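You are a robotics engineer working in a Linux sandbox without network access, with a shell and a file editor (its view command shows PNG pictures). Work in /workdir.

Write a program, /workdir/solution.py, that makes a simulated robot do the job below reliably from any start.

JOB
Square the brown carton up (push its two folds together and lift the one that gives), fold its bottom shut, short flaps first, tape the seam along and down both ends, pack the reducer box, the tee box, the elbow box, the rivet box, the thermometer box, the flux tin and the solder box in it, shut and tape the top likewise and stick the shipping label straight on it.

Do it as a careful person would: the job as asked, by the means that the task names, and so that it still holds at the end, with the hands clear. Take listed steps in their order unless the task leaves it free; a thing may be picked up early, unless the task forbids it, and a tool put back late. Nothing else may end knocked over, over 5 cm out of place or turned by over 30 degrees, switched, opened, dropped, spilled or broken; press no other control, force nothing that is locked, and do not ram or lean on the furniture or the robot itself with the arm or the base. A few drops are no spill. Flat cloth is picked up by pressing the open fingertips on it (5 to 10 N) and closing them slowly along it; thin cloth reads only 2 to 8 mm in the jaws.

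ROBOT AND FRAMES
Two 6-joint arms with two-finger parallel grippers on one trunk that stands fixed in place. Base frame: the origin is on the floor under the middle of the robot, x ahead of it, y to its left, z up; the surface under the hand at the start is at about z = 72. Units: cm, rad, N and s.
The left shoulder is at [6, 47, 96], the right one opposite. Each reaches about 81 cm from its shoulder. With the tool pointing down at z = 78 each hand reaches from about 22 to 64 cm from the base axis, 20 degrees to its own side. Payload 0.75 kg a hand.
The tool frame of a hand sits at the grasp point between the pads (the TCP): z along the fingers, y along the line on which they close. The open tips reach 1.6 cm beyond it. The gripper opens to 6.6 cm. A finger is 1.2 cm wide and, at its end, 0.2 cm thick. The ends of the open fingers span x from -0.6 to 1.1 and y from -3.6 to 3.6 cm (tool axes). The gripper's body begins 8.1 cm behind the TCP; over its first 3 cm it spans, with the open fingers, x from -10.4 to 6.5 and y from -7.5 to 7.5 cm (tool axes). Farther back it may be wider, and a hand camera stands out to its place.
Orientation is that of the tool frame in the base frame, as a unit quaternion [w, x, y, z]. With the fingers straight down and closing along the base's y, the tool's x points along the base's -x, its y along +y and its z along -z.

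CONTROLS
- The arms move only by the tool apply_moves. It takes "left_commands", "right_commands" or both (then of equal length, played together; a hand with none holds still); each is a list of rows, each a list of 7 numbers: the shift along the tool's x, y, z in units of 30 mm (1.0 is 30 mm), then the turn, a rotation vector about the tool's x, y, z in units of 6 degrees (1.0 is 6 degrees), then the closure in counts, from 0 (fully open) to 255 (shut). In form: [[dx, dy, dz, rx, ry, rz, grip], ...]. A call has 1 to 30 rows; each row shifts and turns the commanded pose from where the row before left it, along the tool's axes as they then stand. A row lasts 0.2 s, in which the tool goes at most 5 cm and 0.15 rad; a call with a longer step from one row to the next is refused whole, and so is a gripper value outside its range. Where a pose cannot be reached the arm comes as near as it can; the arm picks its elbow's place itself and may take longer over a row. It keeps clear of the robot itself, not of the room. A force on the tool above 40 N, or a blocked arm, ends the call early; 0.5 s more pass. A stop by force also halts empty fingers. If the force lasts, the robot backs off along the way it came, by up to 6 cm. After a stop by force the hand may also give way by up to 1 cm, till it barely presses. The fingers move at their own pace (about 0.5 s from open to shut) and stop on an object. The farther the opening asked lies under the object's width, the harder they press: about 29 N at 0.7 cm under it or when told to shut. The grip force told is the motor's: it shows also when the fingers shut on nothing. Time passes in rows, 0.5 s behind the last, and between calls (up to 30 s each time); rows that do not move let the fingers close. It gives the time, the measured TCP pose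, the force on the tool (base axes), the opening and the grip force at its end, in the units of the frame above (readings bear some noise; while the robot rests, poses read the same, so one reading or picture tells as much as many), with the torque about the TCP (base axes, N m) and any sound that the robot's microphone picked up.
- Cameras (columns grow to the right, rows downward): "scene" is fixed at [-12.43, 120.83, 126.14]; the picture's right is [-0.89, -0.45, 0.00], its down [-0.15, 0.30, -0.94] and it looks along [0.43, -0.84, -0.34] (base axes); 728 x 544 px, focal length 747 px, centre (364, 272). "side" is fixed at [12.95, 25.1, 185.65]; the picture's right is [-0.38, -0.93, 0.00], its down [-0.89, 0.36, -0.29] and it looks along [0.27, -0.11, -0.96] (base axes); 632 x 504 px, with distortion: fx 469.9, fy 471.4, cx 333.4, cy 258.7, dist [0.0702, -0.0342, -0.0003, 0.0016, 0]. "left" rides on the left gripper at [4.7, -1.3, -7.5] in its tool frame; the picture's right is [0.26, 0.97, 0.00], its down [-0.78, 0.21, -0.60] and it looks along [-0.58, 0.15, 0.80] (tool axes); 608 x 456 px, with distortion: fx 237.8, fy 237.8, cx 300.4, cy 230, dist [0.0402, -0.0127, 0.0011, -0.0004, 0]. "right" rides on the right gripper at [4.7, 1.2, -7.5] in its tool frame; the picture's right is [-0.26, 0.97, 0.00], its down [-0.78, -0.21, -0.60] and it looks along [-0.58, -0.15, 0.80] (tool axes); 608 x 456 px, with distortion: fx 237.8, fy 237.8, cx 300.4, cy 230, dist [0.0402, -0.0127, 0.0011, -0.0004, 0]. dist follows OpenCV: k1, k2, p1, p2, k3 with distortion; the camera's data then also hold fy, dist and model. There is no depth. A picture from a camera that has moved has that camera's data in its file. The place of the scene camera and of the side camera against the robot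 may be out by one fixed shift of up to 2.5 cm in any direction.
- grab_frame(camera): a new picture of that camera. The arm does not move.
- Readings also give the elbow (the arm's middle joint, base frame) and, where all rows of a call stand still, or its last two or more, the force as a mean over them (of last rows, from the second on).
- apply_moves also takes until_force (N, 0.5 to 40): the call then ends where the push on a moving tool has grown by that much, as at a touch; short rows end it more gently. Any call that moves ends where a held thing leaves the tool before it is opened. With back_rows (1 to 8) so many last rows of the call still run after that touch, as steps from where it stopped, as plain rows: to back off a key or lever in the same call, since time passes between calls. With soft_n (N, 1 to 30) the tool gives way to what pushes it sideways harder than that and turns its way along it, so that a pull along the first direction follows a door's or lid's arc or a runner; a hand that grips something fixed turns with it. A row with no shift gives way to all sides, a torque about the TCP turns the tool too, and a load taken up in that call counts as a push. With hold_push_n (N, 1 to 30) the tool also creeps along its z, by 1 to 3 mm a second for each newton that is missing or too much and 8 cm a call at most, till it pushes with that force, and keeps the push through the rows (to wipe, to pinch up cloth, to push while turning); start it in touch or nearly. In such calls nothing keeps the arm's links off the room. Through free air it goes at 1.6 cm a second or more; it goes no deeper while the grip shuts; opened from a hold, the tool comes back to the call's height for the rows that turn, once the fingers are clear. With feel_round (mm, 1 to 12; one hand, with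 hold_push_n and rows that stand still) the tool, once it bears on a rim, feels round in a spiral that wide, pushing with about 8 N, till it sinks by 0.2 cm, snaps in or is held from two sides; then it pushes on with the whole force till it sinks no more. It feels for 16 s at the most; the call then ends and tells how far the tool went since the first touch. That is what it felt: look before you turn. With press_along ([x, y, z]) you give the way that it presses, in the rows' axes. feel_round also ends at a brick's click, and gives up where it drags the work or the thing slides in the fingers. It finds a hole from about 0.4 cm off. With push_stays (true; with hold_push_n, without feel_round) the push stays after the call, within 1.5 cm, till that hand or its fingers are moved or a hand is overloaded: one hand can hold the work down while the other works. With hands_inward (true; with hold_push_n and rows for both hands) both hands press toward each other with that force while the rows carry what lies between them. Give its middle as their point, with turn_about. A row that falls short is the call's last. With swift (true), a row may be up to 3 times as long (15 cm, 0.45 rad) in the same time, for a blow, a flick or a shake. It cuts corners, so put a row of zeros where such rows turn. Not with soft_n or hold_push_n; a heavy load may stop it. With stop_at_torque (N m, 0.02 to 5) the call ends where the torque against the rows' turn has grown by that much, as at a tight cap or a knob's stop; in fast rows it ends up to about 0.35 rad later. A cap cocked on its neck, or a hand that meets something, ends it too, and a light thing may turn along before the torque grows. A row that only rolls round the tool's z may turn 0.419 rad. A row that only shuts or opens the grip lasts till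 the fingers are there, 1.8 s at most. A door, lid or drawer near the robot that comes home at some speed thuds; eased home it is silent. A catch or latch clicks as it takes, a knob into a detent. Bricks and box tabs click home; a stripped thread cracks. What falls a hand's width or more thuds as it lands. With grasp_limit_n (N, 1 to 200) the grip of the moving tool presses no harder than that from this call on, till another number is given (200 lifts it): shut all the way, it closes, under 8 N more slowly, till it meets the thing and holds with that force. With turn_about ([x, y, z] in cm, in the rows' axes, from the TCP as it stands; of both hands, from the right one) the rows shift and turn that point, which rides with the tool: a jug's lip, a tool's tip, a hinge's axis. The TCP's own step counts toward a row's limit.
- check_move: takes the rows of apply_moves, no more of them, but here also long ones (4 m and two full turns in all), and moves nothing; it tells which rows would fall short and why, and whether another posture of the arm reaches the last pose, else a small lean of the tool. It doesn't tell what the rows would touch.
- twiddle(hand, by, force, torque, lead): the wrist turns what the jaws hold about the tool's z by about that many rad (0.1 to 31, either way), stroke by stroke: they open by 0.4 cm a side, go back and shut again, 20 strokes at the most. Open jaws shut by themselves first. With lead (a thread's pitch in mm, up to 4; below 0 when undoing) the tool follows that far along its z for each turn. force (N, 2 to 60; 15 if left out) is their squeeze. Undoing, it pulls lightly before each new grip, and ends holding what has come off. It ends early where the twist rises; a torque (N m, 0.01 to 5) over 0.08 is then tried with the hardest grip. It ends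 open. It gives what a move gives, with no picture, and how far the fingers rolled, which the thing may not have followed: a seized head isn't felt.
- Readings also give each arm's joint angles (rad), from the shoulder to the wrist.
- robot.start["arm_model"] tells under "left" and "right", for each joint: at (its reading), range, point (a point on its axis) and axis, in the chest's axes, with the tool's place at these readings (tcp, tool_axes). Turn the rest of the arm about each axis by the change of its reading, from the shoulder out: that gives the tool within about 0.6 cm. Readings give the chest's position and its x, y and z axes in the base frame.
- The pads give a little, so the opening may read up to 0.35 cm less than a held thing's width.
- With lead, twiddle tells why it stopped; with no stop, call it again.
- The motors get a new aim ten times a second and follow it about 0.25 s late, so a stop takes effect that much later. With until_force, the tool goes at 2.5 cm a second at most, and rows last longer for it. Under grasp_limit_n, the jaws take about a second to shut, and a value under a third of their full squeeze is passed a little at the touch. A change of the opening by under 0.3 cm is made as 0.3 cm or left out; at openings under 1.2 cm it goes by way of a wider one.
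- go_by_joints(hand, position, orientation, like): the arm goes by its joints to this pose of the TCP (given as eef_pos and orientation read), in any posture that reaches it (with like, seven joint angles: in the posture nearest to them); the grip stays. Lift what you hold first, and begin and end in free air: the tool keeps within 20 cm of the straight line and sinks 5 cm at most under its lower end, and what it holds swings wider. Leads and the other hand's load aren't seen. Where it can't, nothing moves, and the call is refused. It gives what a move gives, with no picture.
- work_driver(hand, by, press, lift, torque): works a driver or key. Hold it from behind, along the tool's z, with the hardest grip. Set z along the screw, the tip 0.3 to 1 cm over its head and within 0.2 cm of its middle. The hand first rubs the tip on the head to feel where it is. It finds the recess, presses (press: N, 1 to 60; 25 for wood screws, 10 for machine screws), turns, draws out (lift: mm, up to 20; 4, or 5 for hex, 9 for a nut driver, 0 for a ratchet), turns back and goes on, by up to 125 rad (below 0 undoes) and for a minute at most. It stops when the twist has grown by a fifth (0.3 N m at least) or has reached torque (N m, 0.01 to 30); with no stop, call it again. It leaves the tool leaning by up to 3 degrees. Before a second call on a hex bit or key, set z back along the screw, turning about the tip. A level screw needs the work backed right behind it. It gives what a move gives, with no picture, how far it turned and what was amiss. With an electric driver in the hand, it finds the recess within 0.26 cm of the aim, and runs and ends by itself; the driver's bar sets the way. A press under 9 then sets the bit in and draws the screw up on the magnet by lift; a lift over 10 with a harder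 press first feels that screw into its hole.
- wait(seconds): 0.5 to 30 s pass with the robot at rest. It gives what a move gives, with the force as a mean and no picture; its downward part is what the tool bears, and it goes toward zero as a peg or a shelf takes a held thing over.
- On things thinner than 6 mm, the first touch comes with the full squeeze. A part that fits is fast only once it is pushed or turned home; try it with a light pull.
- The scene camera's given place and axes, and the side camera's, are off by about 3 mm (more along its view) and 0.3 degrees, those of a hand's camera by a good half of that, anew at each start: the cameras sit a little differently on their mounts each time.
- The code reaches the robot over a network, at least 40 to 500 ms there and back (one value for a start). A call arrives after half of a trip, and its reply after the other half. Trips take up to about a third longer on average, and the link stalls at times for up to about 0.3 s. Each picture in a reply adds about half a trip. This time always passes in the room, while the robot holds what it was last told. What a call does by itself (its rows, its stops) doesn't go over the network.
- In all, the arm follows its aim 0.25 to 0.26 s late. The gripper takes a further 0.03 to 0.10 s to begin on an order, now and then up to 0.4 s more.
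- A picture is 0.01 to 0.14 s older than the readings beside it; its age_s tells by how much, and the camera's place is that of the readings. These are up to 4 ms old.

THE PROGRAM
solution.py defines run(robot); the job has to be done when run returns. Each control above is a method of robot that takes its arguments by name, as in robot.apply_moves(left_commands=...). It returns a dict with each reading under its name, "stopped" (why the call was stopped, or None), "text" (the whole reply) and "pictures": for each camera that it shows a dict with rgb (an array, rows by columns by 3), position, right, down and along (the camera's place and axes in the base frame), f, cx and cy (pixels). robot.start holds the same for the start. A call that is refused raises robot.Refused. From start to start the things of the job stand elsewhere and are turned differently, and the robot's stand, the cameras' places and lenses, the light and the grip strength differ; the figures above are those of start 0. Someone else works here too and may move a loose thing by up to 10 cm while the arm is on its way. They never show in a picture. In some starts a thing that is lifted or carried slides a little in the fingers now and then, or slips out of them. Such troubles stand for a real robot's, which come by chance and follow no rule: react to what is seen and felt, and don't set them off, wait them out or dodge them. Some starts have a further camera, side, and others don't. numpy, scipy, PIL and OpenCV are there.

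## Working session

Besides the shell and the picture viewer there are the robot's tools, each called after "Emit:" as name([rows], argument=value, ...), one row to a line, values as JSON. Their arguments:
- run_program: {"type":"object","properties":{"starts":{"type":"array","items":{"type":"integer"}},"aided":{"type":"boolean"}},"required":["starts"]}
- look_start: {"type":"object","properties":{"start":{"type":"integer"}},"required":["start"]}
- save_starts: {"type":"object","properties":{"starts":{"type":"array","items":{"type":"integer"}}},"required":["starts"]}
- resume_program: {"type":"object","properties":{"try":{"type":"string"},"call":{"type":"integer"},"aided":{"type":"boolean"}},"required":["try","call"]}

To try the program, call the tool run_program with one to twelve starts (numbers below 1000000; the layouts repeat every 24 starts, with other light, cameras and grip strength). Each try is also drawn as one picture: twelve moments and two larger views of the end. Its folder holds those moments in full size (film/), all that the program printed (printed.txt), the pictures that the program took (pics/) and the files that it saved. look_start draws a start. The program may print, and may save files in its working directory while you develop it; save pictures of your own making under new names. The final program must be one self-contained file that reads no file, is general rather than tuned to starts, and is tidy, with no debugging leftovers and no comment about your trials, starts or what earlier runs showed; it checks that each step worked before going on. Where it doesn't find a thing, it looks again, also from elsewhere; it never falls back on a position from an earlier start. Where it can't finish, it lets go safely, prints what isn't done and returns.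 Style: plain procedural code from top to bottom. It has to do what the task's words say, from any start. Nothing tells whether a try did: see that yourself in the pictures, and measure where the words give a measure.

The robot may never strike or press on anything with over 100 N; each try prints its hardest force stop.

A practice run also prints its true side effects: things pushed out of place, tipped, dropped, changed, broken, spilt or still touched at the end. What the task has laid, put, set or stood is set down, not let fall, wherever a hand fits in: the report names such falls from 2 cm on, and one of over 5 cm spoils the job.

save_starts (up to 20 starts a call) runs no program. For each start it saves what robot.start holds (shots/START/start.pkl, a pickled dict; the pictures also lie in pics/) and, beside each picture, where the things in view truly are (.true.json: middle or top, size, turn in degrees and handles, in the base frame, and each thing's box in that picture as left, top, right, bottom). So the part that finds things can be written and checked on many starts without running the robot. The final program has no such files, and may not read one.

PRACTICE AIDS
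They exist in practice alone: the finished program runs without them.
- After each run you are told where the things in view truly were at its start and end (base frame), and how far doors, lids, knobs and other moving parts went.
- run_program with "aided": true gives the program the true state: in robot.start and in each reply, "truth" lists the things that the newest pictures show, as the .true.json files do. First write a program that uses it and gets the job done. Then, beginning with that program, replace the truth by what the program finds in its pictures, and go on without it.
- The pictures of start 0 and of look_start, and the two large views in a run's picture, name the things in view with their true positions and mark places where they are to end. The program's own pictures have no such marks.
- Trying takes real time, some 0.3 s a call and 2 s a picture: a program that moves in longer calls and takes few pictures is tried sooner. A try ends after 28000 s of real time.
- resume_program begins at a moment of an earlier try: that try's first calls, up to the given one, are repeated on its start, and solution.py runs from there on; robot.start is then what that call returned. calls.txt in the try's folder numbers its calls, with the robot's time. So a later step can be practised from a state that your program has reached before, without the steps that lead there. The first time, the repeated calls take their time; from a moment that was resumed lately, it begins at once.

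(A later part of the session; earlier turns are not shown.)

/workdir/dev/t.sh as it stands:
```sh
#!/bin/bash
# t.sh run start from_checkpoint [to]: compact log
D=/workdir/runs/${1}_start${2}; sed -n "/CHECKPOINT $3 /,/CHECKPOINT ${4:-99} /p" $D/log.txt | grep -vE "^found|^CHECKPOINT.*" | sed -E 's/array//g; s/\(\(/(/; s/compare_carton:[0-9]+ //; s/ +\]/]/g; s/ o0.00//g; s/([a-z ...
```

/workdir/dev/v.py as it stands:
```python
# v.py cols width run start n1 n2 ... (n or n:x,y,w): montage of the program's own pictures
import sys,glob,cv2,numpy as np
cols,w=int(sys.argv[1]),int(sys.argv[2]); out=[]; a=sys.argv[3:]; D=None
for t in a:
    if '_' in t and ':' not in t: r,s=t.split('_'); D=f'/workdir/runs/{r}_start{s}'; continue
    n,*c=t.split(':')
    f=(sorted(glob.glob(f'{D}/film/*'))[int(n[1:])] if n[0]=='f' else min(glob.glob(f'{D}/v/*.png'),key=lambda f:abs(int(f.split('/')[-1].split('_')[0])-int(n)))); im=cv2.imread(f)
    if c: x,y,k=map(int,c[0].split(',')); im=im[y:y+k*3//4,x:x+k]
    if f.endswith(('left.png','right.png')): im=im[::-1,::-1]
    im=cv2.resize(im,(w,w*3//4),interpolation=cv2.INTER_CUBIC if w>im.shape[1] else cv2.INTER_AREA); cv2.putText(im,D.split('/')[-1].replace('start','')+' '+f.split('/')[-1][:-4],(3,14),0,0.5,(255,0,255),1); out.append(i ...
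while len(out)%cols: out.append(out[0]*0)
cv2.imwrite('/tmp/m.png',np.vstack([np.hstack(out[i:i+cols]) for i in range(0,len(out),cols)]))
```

```bash
cd /workdir; echo == 16; W=190 dev/t.sh 067 16 3; echo == 2; W=190 dev/t.sh 067 2 3
```

```text
== 16
slant left (50, 45) 0.4
[59 101] tip_over:1300 l p[41.6 23.7 87] d[-0.4 0.1 -0.3] a1 F[1 -0 2] o3.01
slant right (50, 45) 0.39
[60 104] tip_over:1300 r p[42.5 -11.1 93.4] d[0.1 0.3 -1.9] a2 F[5 5 -2] o6.59
[61 105] tip_over:1300 r p[42.6 -11.2 88.3] d[0.2 0.1 -1] a2 F[1 1 3] o3.01
[62] SEEN [46.8 4.2 81.2] [55 0 0 0] 0.81 moved [2.2 -2 -9.6] err [-0.2 -1.1 0.2] z 80.95 left b=38 left wall=83
[63 107] tip_over:1303 l p[46.9 20.2 80] d[-0 -0.1 -0.2] a0 F[-3 1 2] o3.01 r p[41.7 -11.2 81.9] d[-0.3 0.1 -0.4] a1 F[2 1 3] o3.01
[64 109] tip_over:1304 l p[45.9 17.7 79.9] d[-0.7 -0.6 -0.4] a1 F[-3 9 2] o3.01 r p[41.7 -9 82] d[-0.6 0.3 -0.3] a1 F[-4 -11 2] o3.01
squeeze -0.9003548418925923
[65 115] tip_over:1306 l p[38 12.5 88] d[-0.4 -0.4 0.1] a1 F[-3 11 4] o3.01 r p[40.3 -14.7 88.4] d[-0.1 0.3 0.6] a2 F[-5 -10 6] o2.91
squeeze -0.709440667608078
[66 116] tip_over:1309 l p[38.2 15.6 87.5] d[-0.2 0.2 -0.4] a1 F[5 -3 -3] o3.01 r p[39.9 -17.6 87.2] d[-0.5 -0.2 -0.6] a1 F[7 3 -4] o3.01
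[67 118] tip_over:1310 l p[38.2 17.1 96.4] d[-0.2 0.1 -0.4] a1 F[0 -1 -4] o3.01 r p[40 -19.2 96.2] d[-0.4 -0.2 -0.6] a1 F[-0 1 -4] o3.01
[68] SEEN [39.6 -1.7 88.8] [36 0 0 0] 0.37 moved [0.6 -0.7 -1.2] err [-0.1 -0.4 -6.2] z 85.6 front b=-3 left b=38 left wall=83
[69 120] fold_shor:1377 r p[40.2 -19.2 102.1] d[-0.2 -0.2 -0.8] a1 F[-1 0 -4] o3.01
[70 124] fold_shor:1377 r p[39.6 -19.4 100.6] d[0.3 -0.1 -1] a1 F[5 4 -0] o3.01
[71 125] fold_shor:1377 r p[39.5 -19.4 101.5] d[0.3 -0 -0.2] a1 F[4 2 -2]
[72 126] fold_shor:1383 l p[38.2 17.1 102.5] d[-0.2 0.2 -0.3] a1 F[1 -0 -3] o3.01
[73 131] fold_shor:1383 l p[38.4 8.9 104.9] d[0.1 0.2 -0.4] a1 F[-5 6 -3] o3.01
[74 132] fold_shor:1383 l p[38.5 8.8 99.1] d[0.1 0.1 -0.2] a0 F[1 0 2] o6.59
[75] SEEN [39.6 -1.4 90.4] [36 0 0 0] 0.33 moved [0 0.2 1.6] err [-0.1 -0.2 -4.6] z 85.6 front b=-3 left b=38 left wall=83
[76 134] fold_shor:1386 r p[39.6 -17.1 98.1] d[-0.1 -0.1 -0.1] a0 F[-0 -1 2] l p[37.8 9 95.7] d[-0.2 0.1 -0.6] a1 F[3 -3 3] o6.59
[77 136] fold_shor:1391 l p[38.9 8.6 92.8] d[0.9 0.5 1.8] a2 F[-7 12 21] o6.59
[78 141] fold_shor:1392 r p[39.9 -7.8 93.4] d[0.3 1.1 3.6] a5 F[-4 -2 30]
[79] truth ([41.1, -1 , 85.6]), 95.0) back b=-11 left b=37 left wall=85 right b=75
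[80 144] fold_shor:1395 r p[48.1 -9.4 102.1] d[-0.2 -0.3 -0.4] a0 F[-9 -6 -3] o4.98
[81] SEEN [40.9 -1.3 93.4] [90 42 0 0] 0.33 moved [1.2 0.1 3] err [0.1 -0.2 -0.6] z 85.6 left b=37 left wall=87 right b=40
[82 146] fold_far_:1403 r p[49.3 -8.2 95.9] d[-0.2 0 -0.2] a0 F[-10 -8 -2] o3.97
[83 148] fold_far_:1405 r p[49.4 -8.3 96] d[-0.1 -0.1 -0.2] a1 F[-11 -9 -2] o3.98
[84 149] fold_far_:1405 r p[49.8 -8.3 96] d[0.3 -0 -0.1] a1 F[8 7 1] o3.98
[85 150] fold_far_:1406 r p[49.6 -8.1 93.3] d[0.1 0.2 1.3] a2 F[-0 0 16] o2.62
[86 152] fold_far_:1407 r p[49.8 -8 93.1] d[-0.2 0.1 1.2] a1 F[-10 -7 14] o0.26
[87 155] fold_far_:1408 r p[49.4 -8.1 94.8] d[0.5 0.2 3.2] a4 F[1 -0 25] o5.62
[88] truth ([40.2, -1.6, 85.6]), 94.0) back b=3 left b=36 left wall=89 right b=78
[89 159] fold_far_:1411 l p[45 6.4 97.9] d[0.1 0.2 -0.1] a0 F[10 -7 2]
[90 160] fold_far_:1412 l p[44.2 6.1 97.7] d[0.5 0 0.8] a2 F[10 -6 8]
[91 161] fold_far_:1413 r p[48.7 -7.6 94.9] d[0.2 0.7 2.9] a4 F[3 4 14] o5.47
[92 166] fold_far_:1415 r p[46.1 -20.6 102.4] d[0.2 -0.1 -0.2] a1 F[-0 1 0] o1.36 STOP row 16 (right hand): the held thing left the tool; the commanded pose is now the measured one
TROUBLE fold the far bottom flap stopped in row 16 (right hand): the held thing left the tool; the commanded pose is now the measured one
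[94] truth ([34.9, 4 , 85.6]), 46.0) back b=-2 left b=34 left wall=86 right b=56
== 2
slant left (50, 45) 0.4
[68 118] tip_over:1300 l p[37.5 27.1 87] d[-0.2 -0.1 -0.3] a0 F[-0 -0 3] o2.99
slant right (50, 45) 0.39
[69 121] tip_over:1300 r p[36.5 -17.8 93.9] d[-0.1 -0.1 -1.3] a2 F[4 2 -2] o6.60
[70 122] tip_over:1300 r p[36.3 -8.1 88.4] d[-0.2 -0.4 -0.8] a2 F[-3 -3 2] o2.99
[71] SEEN [41.2 6.9 79.1] [55 0 0 0] 0.58 moved [1.6 -2.8 -9] err [0.6 -1.2 -0.9] z 80.95 left b=42 left wall=84
[72 124] tip_over:1303 l p[42 23.1 80.2] d[0.2 0.1 -0] a0 F[-3 1 4] o2.99 r p[35.8 -8.6 81.8] d[0.1 -0.2 -0.5] a1 F[1 -0 3] o2.99
[73 126] tip_over:1304 l p[41.5 21.1 80] d[0 0.1 -0.2] a1 F[-1 10 0] o2.99 r p[35.8 -6.1 82.2] d[-0.4 0.3 -0] a1 F[-6 -12 5] o2.99
squeeze -0.11942457356566603
[74 132] tip_over:1306 l p[38.5 15.6 87.8] d[0.1 0.1 -0] a1 F[-5 15 3] o2.99 r p[40.3 -12.2 88.2] d[-0.1 0.2 0.4] a2 F[-6 -13 7] o3.04
squeeze -0.12701662631750033
[75 133] tip_over:1309 l p[38.2 18 87.6] d[-0.2 0 -0.3] a1 F[6 -3 -4] o2.99 r p[40 -15.1 87.2] d[-0.4 -0.2 -0.6] a1 F[6 3 -3] o2.99
[76 134] tip_over:1310 l p[38.3 19.5 96.6] d[-0.1 0.1 -0.2] a0 F[-0 -0 -3] o2.99 r p[40.1 -16.5 96.4] d[-0.3 -0.1 -0.5] a1 F[0 0 -3] o2.99
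[77] SEEN [38.8 1.6 90.4] [44 0 0 0] 0.53 moved [-0.2 0.1 0.4] err [0.3 -0 -0.6] z 85.6 front b=-3 left b=42 left wall=84
[78 136] fold_shor:1377 r p[40.3 -16.6 102.3] d[-0.1 -0.2 -0.6] a1 F[1 -0 -3] o2.99
[79 140] fold_shor:1377 r p[39.2 -16.1 100.5] d[0.4 -0.1 -1.2] a2 F[4 3 -2] o2.99
[80 141] fold_shor:1377 r p[39.1 -16.1 101.3] d[0.2 -0.1 -0.3] a1 F[2 1 -2]
[81 142] fold_shor:1383 l p[38.3 19.6 102.5] d[-0.1 0.1 -0.4] a1 F[1 -1 -4] o2.99
[82 147] fold_shor:1383 l p[37.2 12 104.4] d[0 0 -0.9] a1 F[-2 1 -3] o2.99
[83 148] fold_shor:1383 l p[37 12 99.2] d[-0.2 0 -0.1] a0 F[-0 -0 2] o6.60
[84] SEEN [38.9 1.5 89.4] [44 0 0 0] 0.52 moved [0.1 -0.1 -1] err [0.4 -0.1 -1.6] z 85.6 front b=-3 left b=42 left wall=84
[85 149] fold_shor:1386 r p[38.7 -14.1 98.1] d[-0 -0.1 -0.1] a0 F[-0 0 2] l p[37.4 11.9 96.5] d[-0.1 -0 0.2] a0 F[-0 1 4] o6.60
[86 152] fold_shor:1391 l p[37.7 11.3 90.6] d[0.2 0.2 -0.4] a1 F[-4 6 4] o6.60
[87 156] fold_shor:1392 r p[38.6 -6 89.6] d[-0.2 0 -0.2] a0 F[-0 3 4]
[88] truth ([37.5, 1.6, 85.8]), 88.0) left b=92 left wall=88 right b=119
[89 159] fold_shor:1395 r p[47.6 -6.5 102.3] d[0.1 -0.1 -0.2] a0 F[-7 -5 -2] o5.04
[90] SEEN [38.2 1.4 86.8] [90 60 0 0] 0.60 moved [-0.6 -0.1 -2.6] err [0.7 -0.2 -1.2] z 85.6 left b=90 left wall=88 right b=61
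[91 162] fold_far_:1403 r p[46.1 -6.5 96.1] d[0 -0 -0] a0 F[-8 -7 -3] o4.03
[92 163] fold_far_:1406 r p[46.2 -6.4 92.3] d[0.1 0.1 0.4] a1 F[3 2 15] o2.64
[93 165] fold_far_:1407 r p[46.6 -6.4 92.3] d[0.1 0.1 0.4] a1 F[-5 -4 7] o0.29
[94 168] fold_far_:1408 r p[45.1 -6.3 91.6] d[-0.3 0.1 0] a1 F[-1 -1 9] o0.31
[95] truth ([37.7, 1.6, 85.7]), 88.0) back b=46 left b=90 left wall=89 right b=91
[96 171] fold_far_:1411 l p[43.1 8.3 97.4] d[-0 -0 -0.6] a1 F[7 -6 1]
[97 173] fold_far_:1412 l p[41.9 8.4 96.6] d[-0.1 0 -0.2] a0 F[8 -4 3]
[98 174] fold_far_:1413 r p[44.7 -6.3 91.7] d[-0.3 0.1 -0.3] a1 F[1 2 -2] o1.36
[99 178] fold_far_:1415 r p[41.1 -18.1 102.5] d[-0.1 0.1 -0.1] a0 F[1 0 -3] o1.34
[100 180] fold_far_:1416 l p[40 8.7 91.8] d[-0.1 0.2 -0.5] a1 F[0 -0 3]
[101 183] turn_for_:1424 r p[29 -5.6 103.2] d[-0.1 0 0.1] a0 F[-0 0 2] o5.06
[102] SEEN [39.9 0.9 96.4] [90 90 88 0] 0.25 moved [1.6 -0.5 9.6] err [-0.3 8.2 2.4] z 86.3 back b=21 left b=78 left wall=88
TROUBLE turn the carton the carton is not where it should be
[104] truth ([40.1, -7.2, 86.3]), 94.0) back b=21 left b=78 left wall=88
```

```bash
cd /workdir; python3 dev/v.py 3 560 067_2 88:150,100,400 95:150,100,400 102:150,100,400 f9 f10 104; ls runs/067_start2/film; cat dev/e18.py; sed -n '/^def run/,$p' dev/e32.py | head -70
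```

```text
00_0s.png
01_12s.png
02_43s.png
03_54s.png
04_68s.png
05_86s.png
06_98s.png
07_121s.png
08_140s.png
09_156s.png
10_183s.png
11_184s.png
def run(robot):
    again(robot,8,102)
    b=seen(); b2=Box((41,3,b.O[2]),137); note(b.O,b.az); S.P=b.pts(90,90)
    if DRY: S.cmd['left']=anchor(b,-0.3)[:2]; S.q['left']=ik('left',*S.cmd['left']); S.cmd['right']=shortflap(b,-1,118)[:2]; S.q['right']=ik('right',*S.cmd['right'])
    S.grip['left']=0
    go('over',step=2.5,right=[shortflap(b,-1,85,5.5,rest=62),shortflap(b,-1,58,5.5,d=0.5),shortflap(b,-1,58,5.5,d=4),at(b.p(-7,3,10.5),hand(b.az,15),gcount(4)),hinge(b,0,10.5,4,0.5)])
    go('low',step=2.5,free=True,right=hinge(b,0,4,4,0.5)); settle('right')
    go('press',step=1,right=hinge(b,0,-0.2,2.5,0.5,4)); snap('side'); state()
    go('pinch',n=3,hold=2,right=hinge(b,0,-0.2,0,f=4)); snap('side'); state()
    S.P=b.pts(90,90,90); go('fold',step=0.5,ang=0.08,right=[hinge(b,a,-0.2,0,f=3) for a in(20,40,51)]); snap('side'); state()
    ck('first'); S.P=b.pts(90,90,54)
    need(now('back bottom flap')>38,'fork')
    go('over',step=2,free=True,left=[anchor(b,2,0.8),anchor(b,9,0.8),takeover(b,46,d=3),takeover(b,46,d=0.8)]); go('take',step=0.6,left=takeover(b,53)); snap('side'); state()
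    go('open',n=2,hold=1,right=hinge(b,50,0.3,1.4)); w=hinge(b,50,4.5,1.4,x=-17)
    go('out',step=1.5,right=[hinge(b,50,3,1.4,x=-8),hinge(b,50,4.2,1.4,x=-11),w,(w[0]+8*Z-2*b.X,)]); snap('side'); state()
    ck('taken'); S.P=b.pts(90,90,90)
    go('back',step=0.8,left=[takeover(b,a) for a in(65,78,93)]); snap('side'); state()
    need(now('back bottom flap')>75,'take')
    if not DRY: b=seen()
    mid=[Box(b.O+(b2.O-b.O)*s,b.az+(b2.az-b.az)*s) for s in np.linspace(0,1,5)]
    go('above',joint=True,free=True,right=pinch(b,11,4)); go('low',free=True,right=pinch(b,3,4)); go('pinch',n=3,hold=2,right=pinch(b,3,0))
    go('off',step=1.5,left=[takeover(b,70,d=0.2),takeover(b,50,d=0.2),takeover(b,40,d=3)]); S.P=b2.pts(85,85,46)
    go('away',left=(S.cmd['left'][0]+A(0,14,4),)); snap('side'); state()
    go('yaw',step=1.5,ang=0.09,right=[pinch(m,3.2,0) for m in mid[1:]]); go('set',n=2,right=pinch(b2,3,0,3)); snap('side'); state()
    ck('yawed')
    b=b2 if DRY else seen(); S.P=b.pts(90,90,90)
    q=plan(left=[sideanchor(b,8.5,0.8),sideanchor(b,0)]); go('above',joint=q,free=True,left=sideanchor(b,8.5,0.8))
    go('back',step=1,left=[sideanchor(b,5,0.8,2),sideanchor(b,0.2,0.5,8),sideanchor(b,0.1,0,8)]); snap('side'); state()
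    need(now('back bottom flap')>75,'again')
    go('open',n=2,hold=1,right=pinch(b2,3,4)); go('up',right=pinch(b2,11,4))
    go('above',joint=True,free=True,right=back(frontflap(b,-10,d=1),4)); go('low',free=True,right=frontflap(b,-10,d=1)); S.P=b.pts(90,90,90,90)
    go('front',step=1,right=[frontflap(b,a) for a in(0,20,40,60,75)]+[frontflap(b,92,f=3)]); snap('side'); state()
    ck('both')
    go('off',step=2,right=[frontflap(b,60,d=0.3),frontflap(b,40,d=2),back(frontflap(b,30,d=4),12)],left=[sideanchor(b,3,0.8),sideanchor(b,8,0.8),(sideanchor(b,8,0.8)[0]+A(-5,12,3),)]); snap('side','scene'); state()
    ck('loose')
def run(robot):
    resume(robot,'052_start8','packed'); obstacles()
    for k in ITEMS: S.obst.pop(k,0)
    b=seen(); b2=Box((39,2,b.O[2]),150); note(b.O,b.az); S.P=b.pts(0,0,-10,-10)
    q=plan(left=[back(shortflap(b,1,-10,7,d=1),4),shortflap(b,1,112),anchor(b,9),anchor(b,0),takeover(b,45),takeover(b,90)],right=[back(shortflap(b,-1,-10,7,d=1),4),shortflap(b,-1,112),hinge(b,0,10,4),hinge(b,50,0,4)])
    go('above',joint=q,free=True,left=back(shortflap(b,1,-10,7,d=1),4),right=back(shortflap(b,-1,-10,7,d=1),4))
    go('low',free=True,step=2,left=shortflap(b,1,-10,7,d=1),right=shortflap(b,-1,-10,7,d=1)); S.P=b.pts(90,90,-10,-10)
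    arc=((0,6.5),(20,6.9),(40,7),(60,6.6))
    go('both',step=1,left=[shortflap(b,1,a,r) for a,r in arc+((80,6),(100,5.5),(115,5.2))],right=[shortflap(b,-1,a,r) for a,r in arc]); snap('side'); state()
    go('over',step=2,left=[shortflap(b,1,85,5.5,rest=62),shortflap(b,1,58,5.5,d=0.5),shortflap(b,1,58,5.5,d=3),anchor(b,8,0.8),anchor(b,5,0.8)])
    go('near',step=1,left=[anchor(b,2,0.6,2),anchor(b,-0.3,0.4,5),anchor(b,-0.3,0,5)])
    go('far',step=1,right=[shortflap(b,-1,a,r) for a,r in((80,6),(100,5.5),(118,5.2))]); snap('side'); state()
    need(now('right top flap')>95,'far flap')
    if not DRY: b=seen()
    go('over',step=2.5,right=[shortflap(b,-1,85,5.5,rest=62),shortflap(b,-1,58,5.5,d=0.5),shortflap(b,-1,58,5.5,d=4),at(b.p(-7,3,10.5),hand(b.az,15),gcount(5)),hinge(b,0,10.5,5,-0.6)])
    go('low',step=2.5,free=True,right=[hinge(b,0,7,5,-0.6),hinge(b,0,4,4,0.2)]); settle('right')
    go('press',step=1,right=hinge(b,0,-0.2,2.8,0.2,4))
    go('pinch',n=3,hold=2,right=hinge(b,0,-0.2,0,f=4)); snap('side'); state()
    S.P=b.pts(90,90,90); go('fold',step=0.5,ang=0.08,right=[hinge(b,a,-0.2,0,f=3) for a in(20,40,51)]); snap('side'); state()
    ck('first'); S.P=b.pts(90,90,54)
    go('over',step=2,free=True,left=[anchor(b,2,0.8),anchor(b,9,0.8),takeover(b,46,d=3),takeover(b,46,d=0.8)]); go('take',step=0.6,left=takeover(b,53))
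    go('open',n=2,hold=1,right=hinge(b,50,0.3,1.4)); w=hinge(b,50,4.5,1.4,x=-17)
    go('out',step=1.5,right=[hinge(b,50,3,1.4,x=-8),hinge(b,50,4.2,1.4,x=-11),w,(w[0]+8*Z-2*b.X,)]); snap('side'); state()
    S.P=b.pts(90,90,90)
    go('back',step=0.8,left=[takeover(b,a) for a in(65,78,93)]); snap('side'); state()
    if not DRY: b=seen()
    mid=[Box(b.O+(b2.O-b.O)*s,b.az+(b2.az-b.az)*s) for s in np.linspace(0,1,6)]
    def pin(b,z,w,f=0,y=0): return at(b.p(-7,-8.67-y,z),hand(b.az,20),gcount(w),-f*Z)
    go('above',joint=True,free=True,right=pin(b,11,5,y=1)); go('low',free=True,right=pin(b,3,5,y=0.7)); go('pinch',n=3,hold=2,right=pin(b,3,0))
    go('off',step=1.5,left=[takeover(b,70,d=0.2),takeover(b,50,d=0.2),takeover(b,40,d=3)]); S.P=b2.pts(85,85,46)
    go('away',left=(S.cmd['left'][0]+A(0,14,6),)); snap('side'); state()
    go('yaw',step=1.5,ang=0.09,right=[pinch(m,3.2,0) for m in mid[1:]]); go('set',n=2,right=pinch(b2,3,0,3)); snap('side'); state()
    ck('yawed')
    b=b2 if DRY else seen(); S.P=b.pts(90,90,90); note(b.O,b.az)
    q=plan(left=[sideanchor(b,8.5,0.8),sideanchor(b,0)]); go('above',joint=q,free=True,left=sideanchor(b,8.5,0.8))
    go('back',step=1,left=[sideanchor(b,5,0.8,2),sideanchor(b,0.2,0.5,8),sideanchor(b,0.1,0,8)]); snap('side'); state()
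    go('open',n=2,hold=1,right=pinch(b2,3,4)); go('up',right=pin(b2,11,4,y=0.7))
    go('above',joint=True,free=True,right=back(frontflap(b,-18,d=1),4)); go('low',free=True,right=frontflap(b,-18,d=1)); S.P=b.pts(90,90,90,90)
    go('front',step=1,right=[frontflap(b,a) for a in(-8,5,20,40,60,75)]+[frontflap(b,92,f=3)]); snap('side'); state()
    go('off',step=2,right=[frontflap(b,60,d=0.3),frontflap(b,40,d=2),back(frontflap(b,30,d=4),12)],left=[sideanchor(b,3,0.8),sideanchor(b,8,0.8),(sideanchor(b,8,0.8)[0]+A(-5,12,3),)]); snap('side','scene'); state()
    ck('loose')
    if not DRY: b=seen()
    S.P=b.pts(90,90,50,50); t=S.T['red tape gun']; o0=A(*t['centre']); G0=rot('z',t['yaw'])
    def first(o0,G0): p,R,_,_=grip(o0,G0); return (p+0.4*Z,G0@rot('x',11)@INH,gcount(5.5))
    P=[back(first(o0,G0),10),first(o0,G0)]+[grip(*rollover(o0,G0,s)) for s in np.linspace(0.12,1,8)]
    q=[x for x in branches('right',P) if x[1][0][4]<0][0]; note('   plan',q[0])
    go('away',right=(S.cmd['right'][0]+A(5,-20,4),))
    go('above',joint={'right':q[1][0]},free=True,right=P[0]); snap('right'); state(); S.obst.pop('roll',0); S.obst.pop('handle',0)
    t=S.T['red tape gun']; o0=A(*t['centre']); G0=rot('z',t['yaw'])
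    go('low',free=True,right=back(first(o0,G0),4)); go('low',free=True,step=1.5,right=first(o0,G0)); settle('right')
    go('shut',n=3,hold=3,right=(None,None,255))
    W=lambda s,up=0: grip(*rollover(o0,G0,s,up=up),f=2.5*Z)
    go('roll',step=2,ang=0.1,right=[W(s) for s in np.linspace(0.15,0.85,7)])
    go('lift',step=2,ang=0.1,right=[grip(*rollover(o0,G0,1,up=u),f=4*Z) for u in(3,10)])
    go('near',step=3,ang=0.1,right=grip(*gunpose(b.p(-19,0,2),b.az,85),f=4*Z)); holdgun(); S.gun=1
    def top(z,w,f=0): return at(b.p(7.5,0,z),hand(b.az+180,25),gcount(w),-f*Z)
    def side(z,f=0,x=-3,y=5.8): return edge(b.p(x,y,z),hand(b.az+120,30),gcount(3),-f*Z)
    q=plan(left=[top(8,6.6),top(0,3),side(3)]); S.P=b.pts(90,90,90,90)
    go('above',joint=q,free=True,left=top(8,6.6)); go('close',step=1,left=[top(5.3,6.6),top(3,6.6,8),top(0.7,6.6,16),top(0.6,6.6,20)]); snap('side'); state()
    if not DRY: b=seen()
    S.b=(b.O,b.az)
    go('turn',step=2,free=True,right=roller(b,-15.5,-5.5,100)); ck('wall')
    go('touch',step=0.5,hold=2,right=[roller(b,-13.5,-5.5,100),roller(b,-13.5,-5.5,100,(7,0))])
    go('upw',step=0.5,right=roller(b,-13.5,0,100,(7,0)))
    go('round',step=0.5,right=[roller(b,-13.3,1.3,95,(5,0)),roller(b,-12.2,1.5,90,(3,-3)),roller(b,-11,1.35,85,(2,-10))])
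    go('top',step=0.7,right=roller(b,-3,1.35,85,(2,-10))); snap('side'); where(b)
    go('lift',step=1.5,left=[top(0.6,6.6),top(5,6.6),at(b.p(9,11,5),hand(b.az+150,25))])
    go('top',step=1,right=roller(b,9,1.35,85,(2,-10))); snap('side'); where(b); state()
    go('over',step=2.5,free=True,left=side(4)); go('press',step=1,left=[side(0.2),side(0.2,15)])
    ck('edge')
```

View /tmp/m.png

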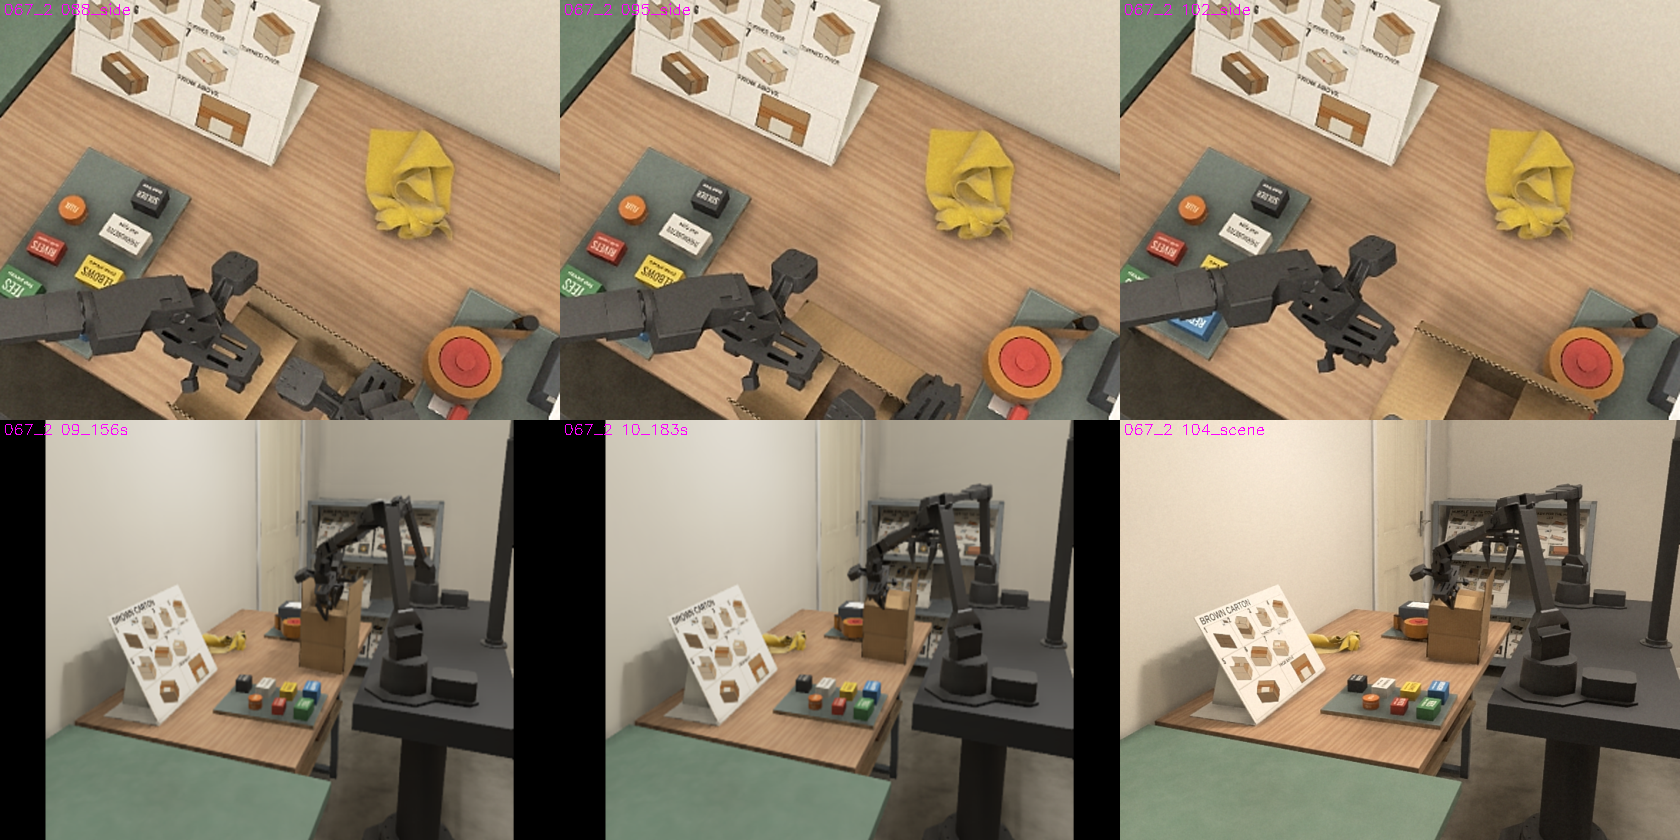

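```bash
cd /workdir; wc -l dev/src/*.py dev/*.py | tail -70
```

```text
   112 dev/src/10_geometry.py
    80 dev/src/20_arm.py
   280 dev/src/30_motion.py
   184 dev/src/40_vision.py
   189 dev/src/50_survey.py
   139 dev/src/55_things.py
   116 dev/src/60_table.py
   348 dev/src/70_carton.py
    31 dev/src/95_run.py
     8 dev/build.py
    58 dev/cal0.py
    93 dev/cal1.py
    10 dev/crop.py
    92 dev/devtools.py
    34 dev/dry.py
    40 dev/dry2.py
    40 dev/e1.py
    23 dev/e10.py
    19 dev/e11.py
    28 dev/e12.py
    21 dev/e13.py
    25 dev/e14.py
    53 dev/e15.py
    56 dev/e16.py
    44 dev/e17.py
    35 dev/e18.py
    26 dev/e19.py
    14 dev/e2.py
    17 dev/e20.py
    16 dev/e21.py
    12 dev/e22.py
    23 dev/e23.py
    16 dev/e24.py
    20 dev/e25.py
    13 dev/e26.py
     7 dev/e27.py
    10 dev/e28.py
    14 dev/e29.py
    15 dev/e3.py
    23 dev/e30.py
     5 dev/e31.py
    82 dev/e32.py
    38 dev/e33.py
    25 dev/e34.py
    41 dev/e35.py
    14 dev/e36.py
    11 dev/e37.py
    21 dev/e38.py
    30 dev/e39.py
    27 dev/e4.py
    16 dev/e40.py
    32 dev/e5.py
    19 dev/e6.py
    29 dev/e7.py
    18 dev/e8.py
    24 dev/e9.py
    34 dev/env.py
    18 dev/lib0.py
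   456 dev/lib1.py
    23 dev/map.py
    13 dev/mont.py
    12 dev/v.py
    34 dev/vis0.py
  3406 total
```

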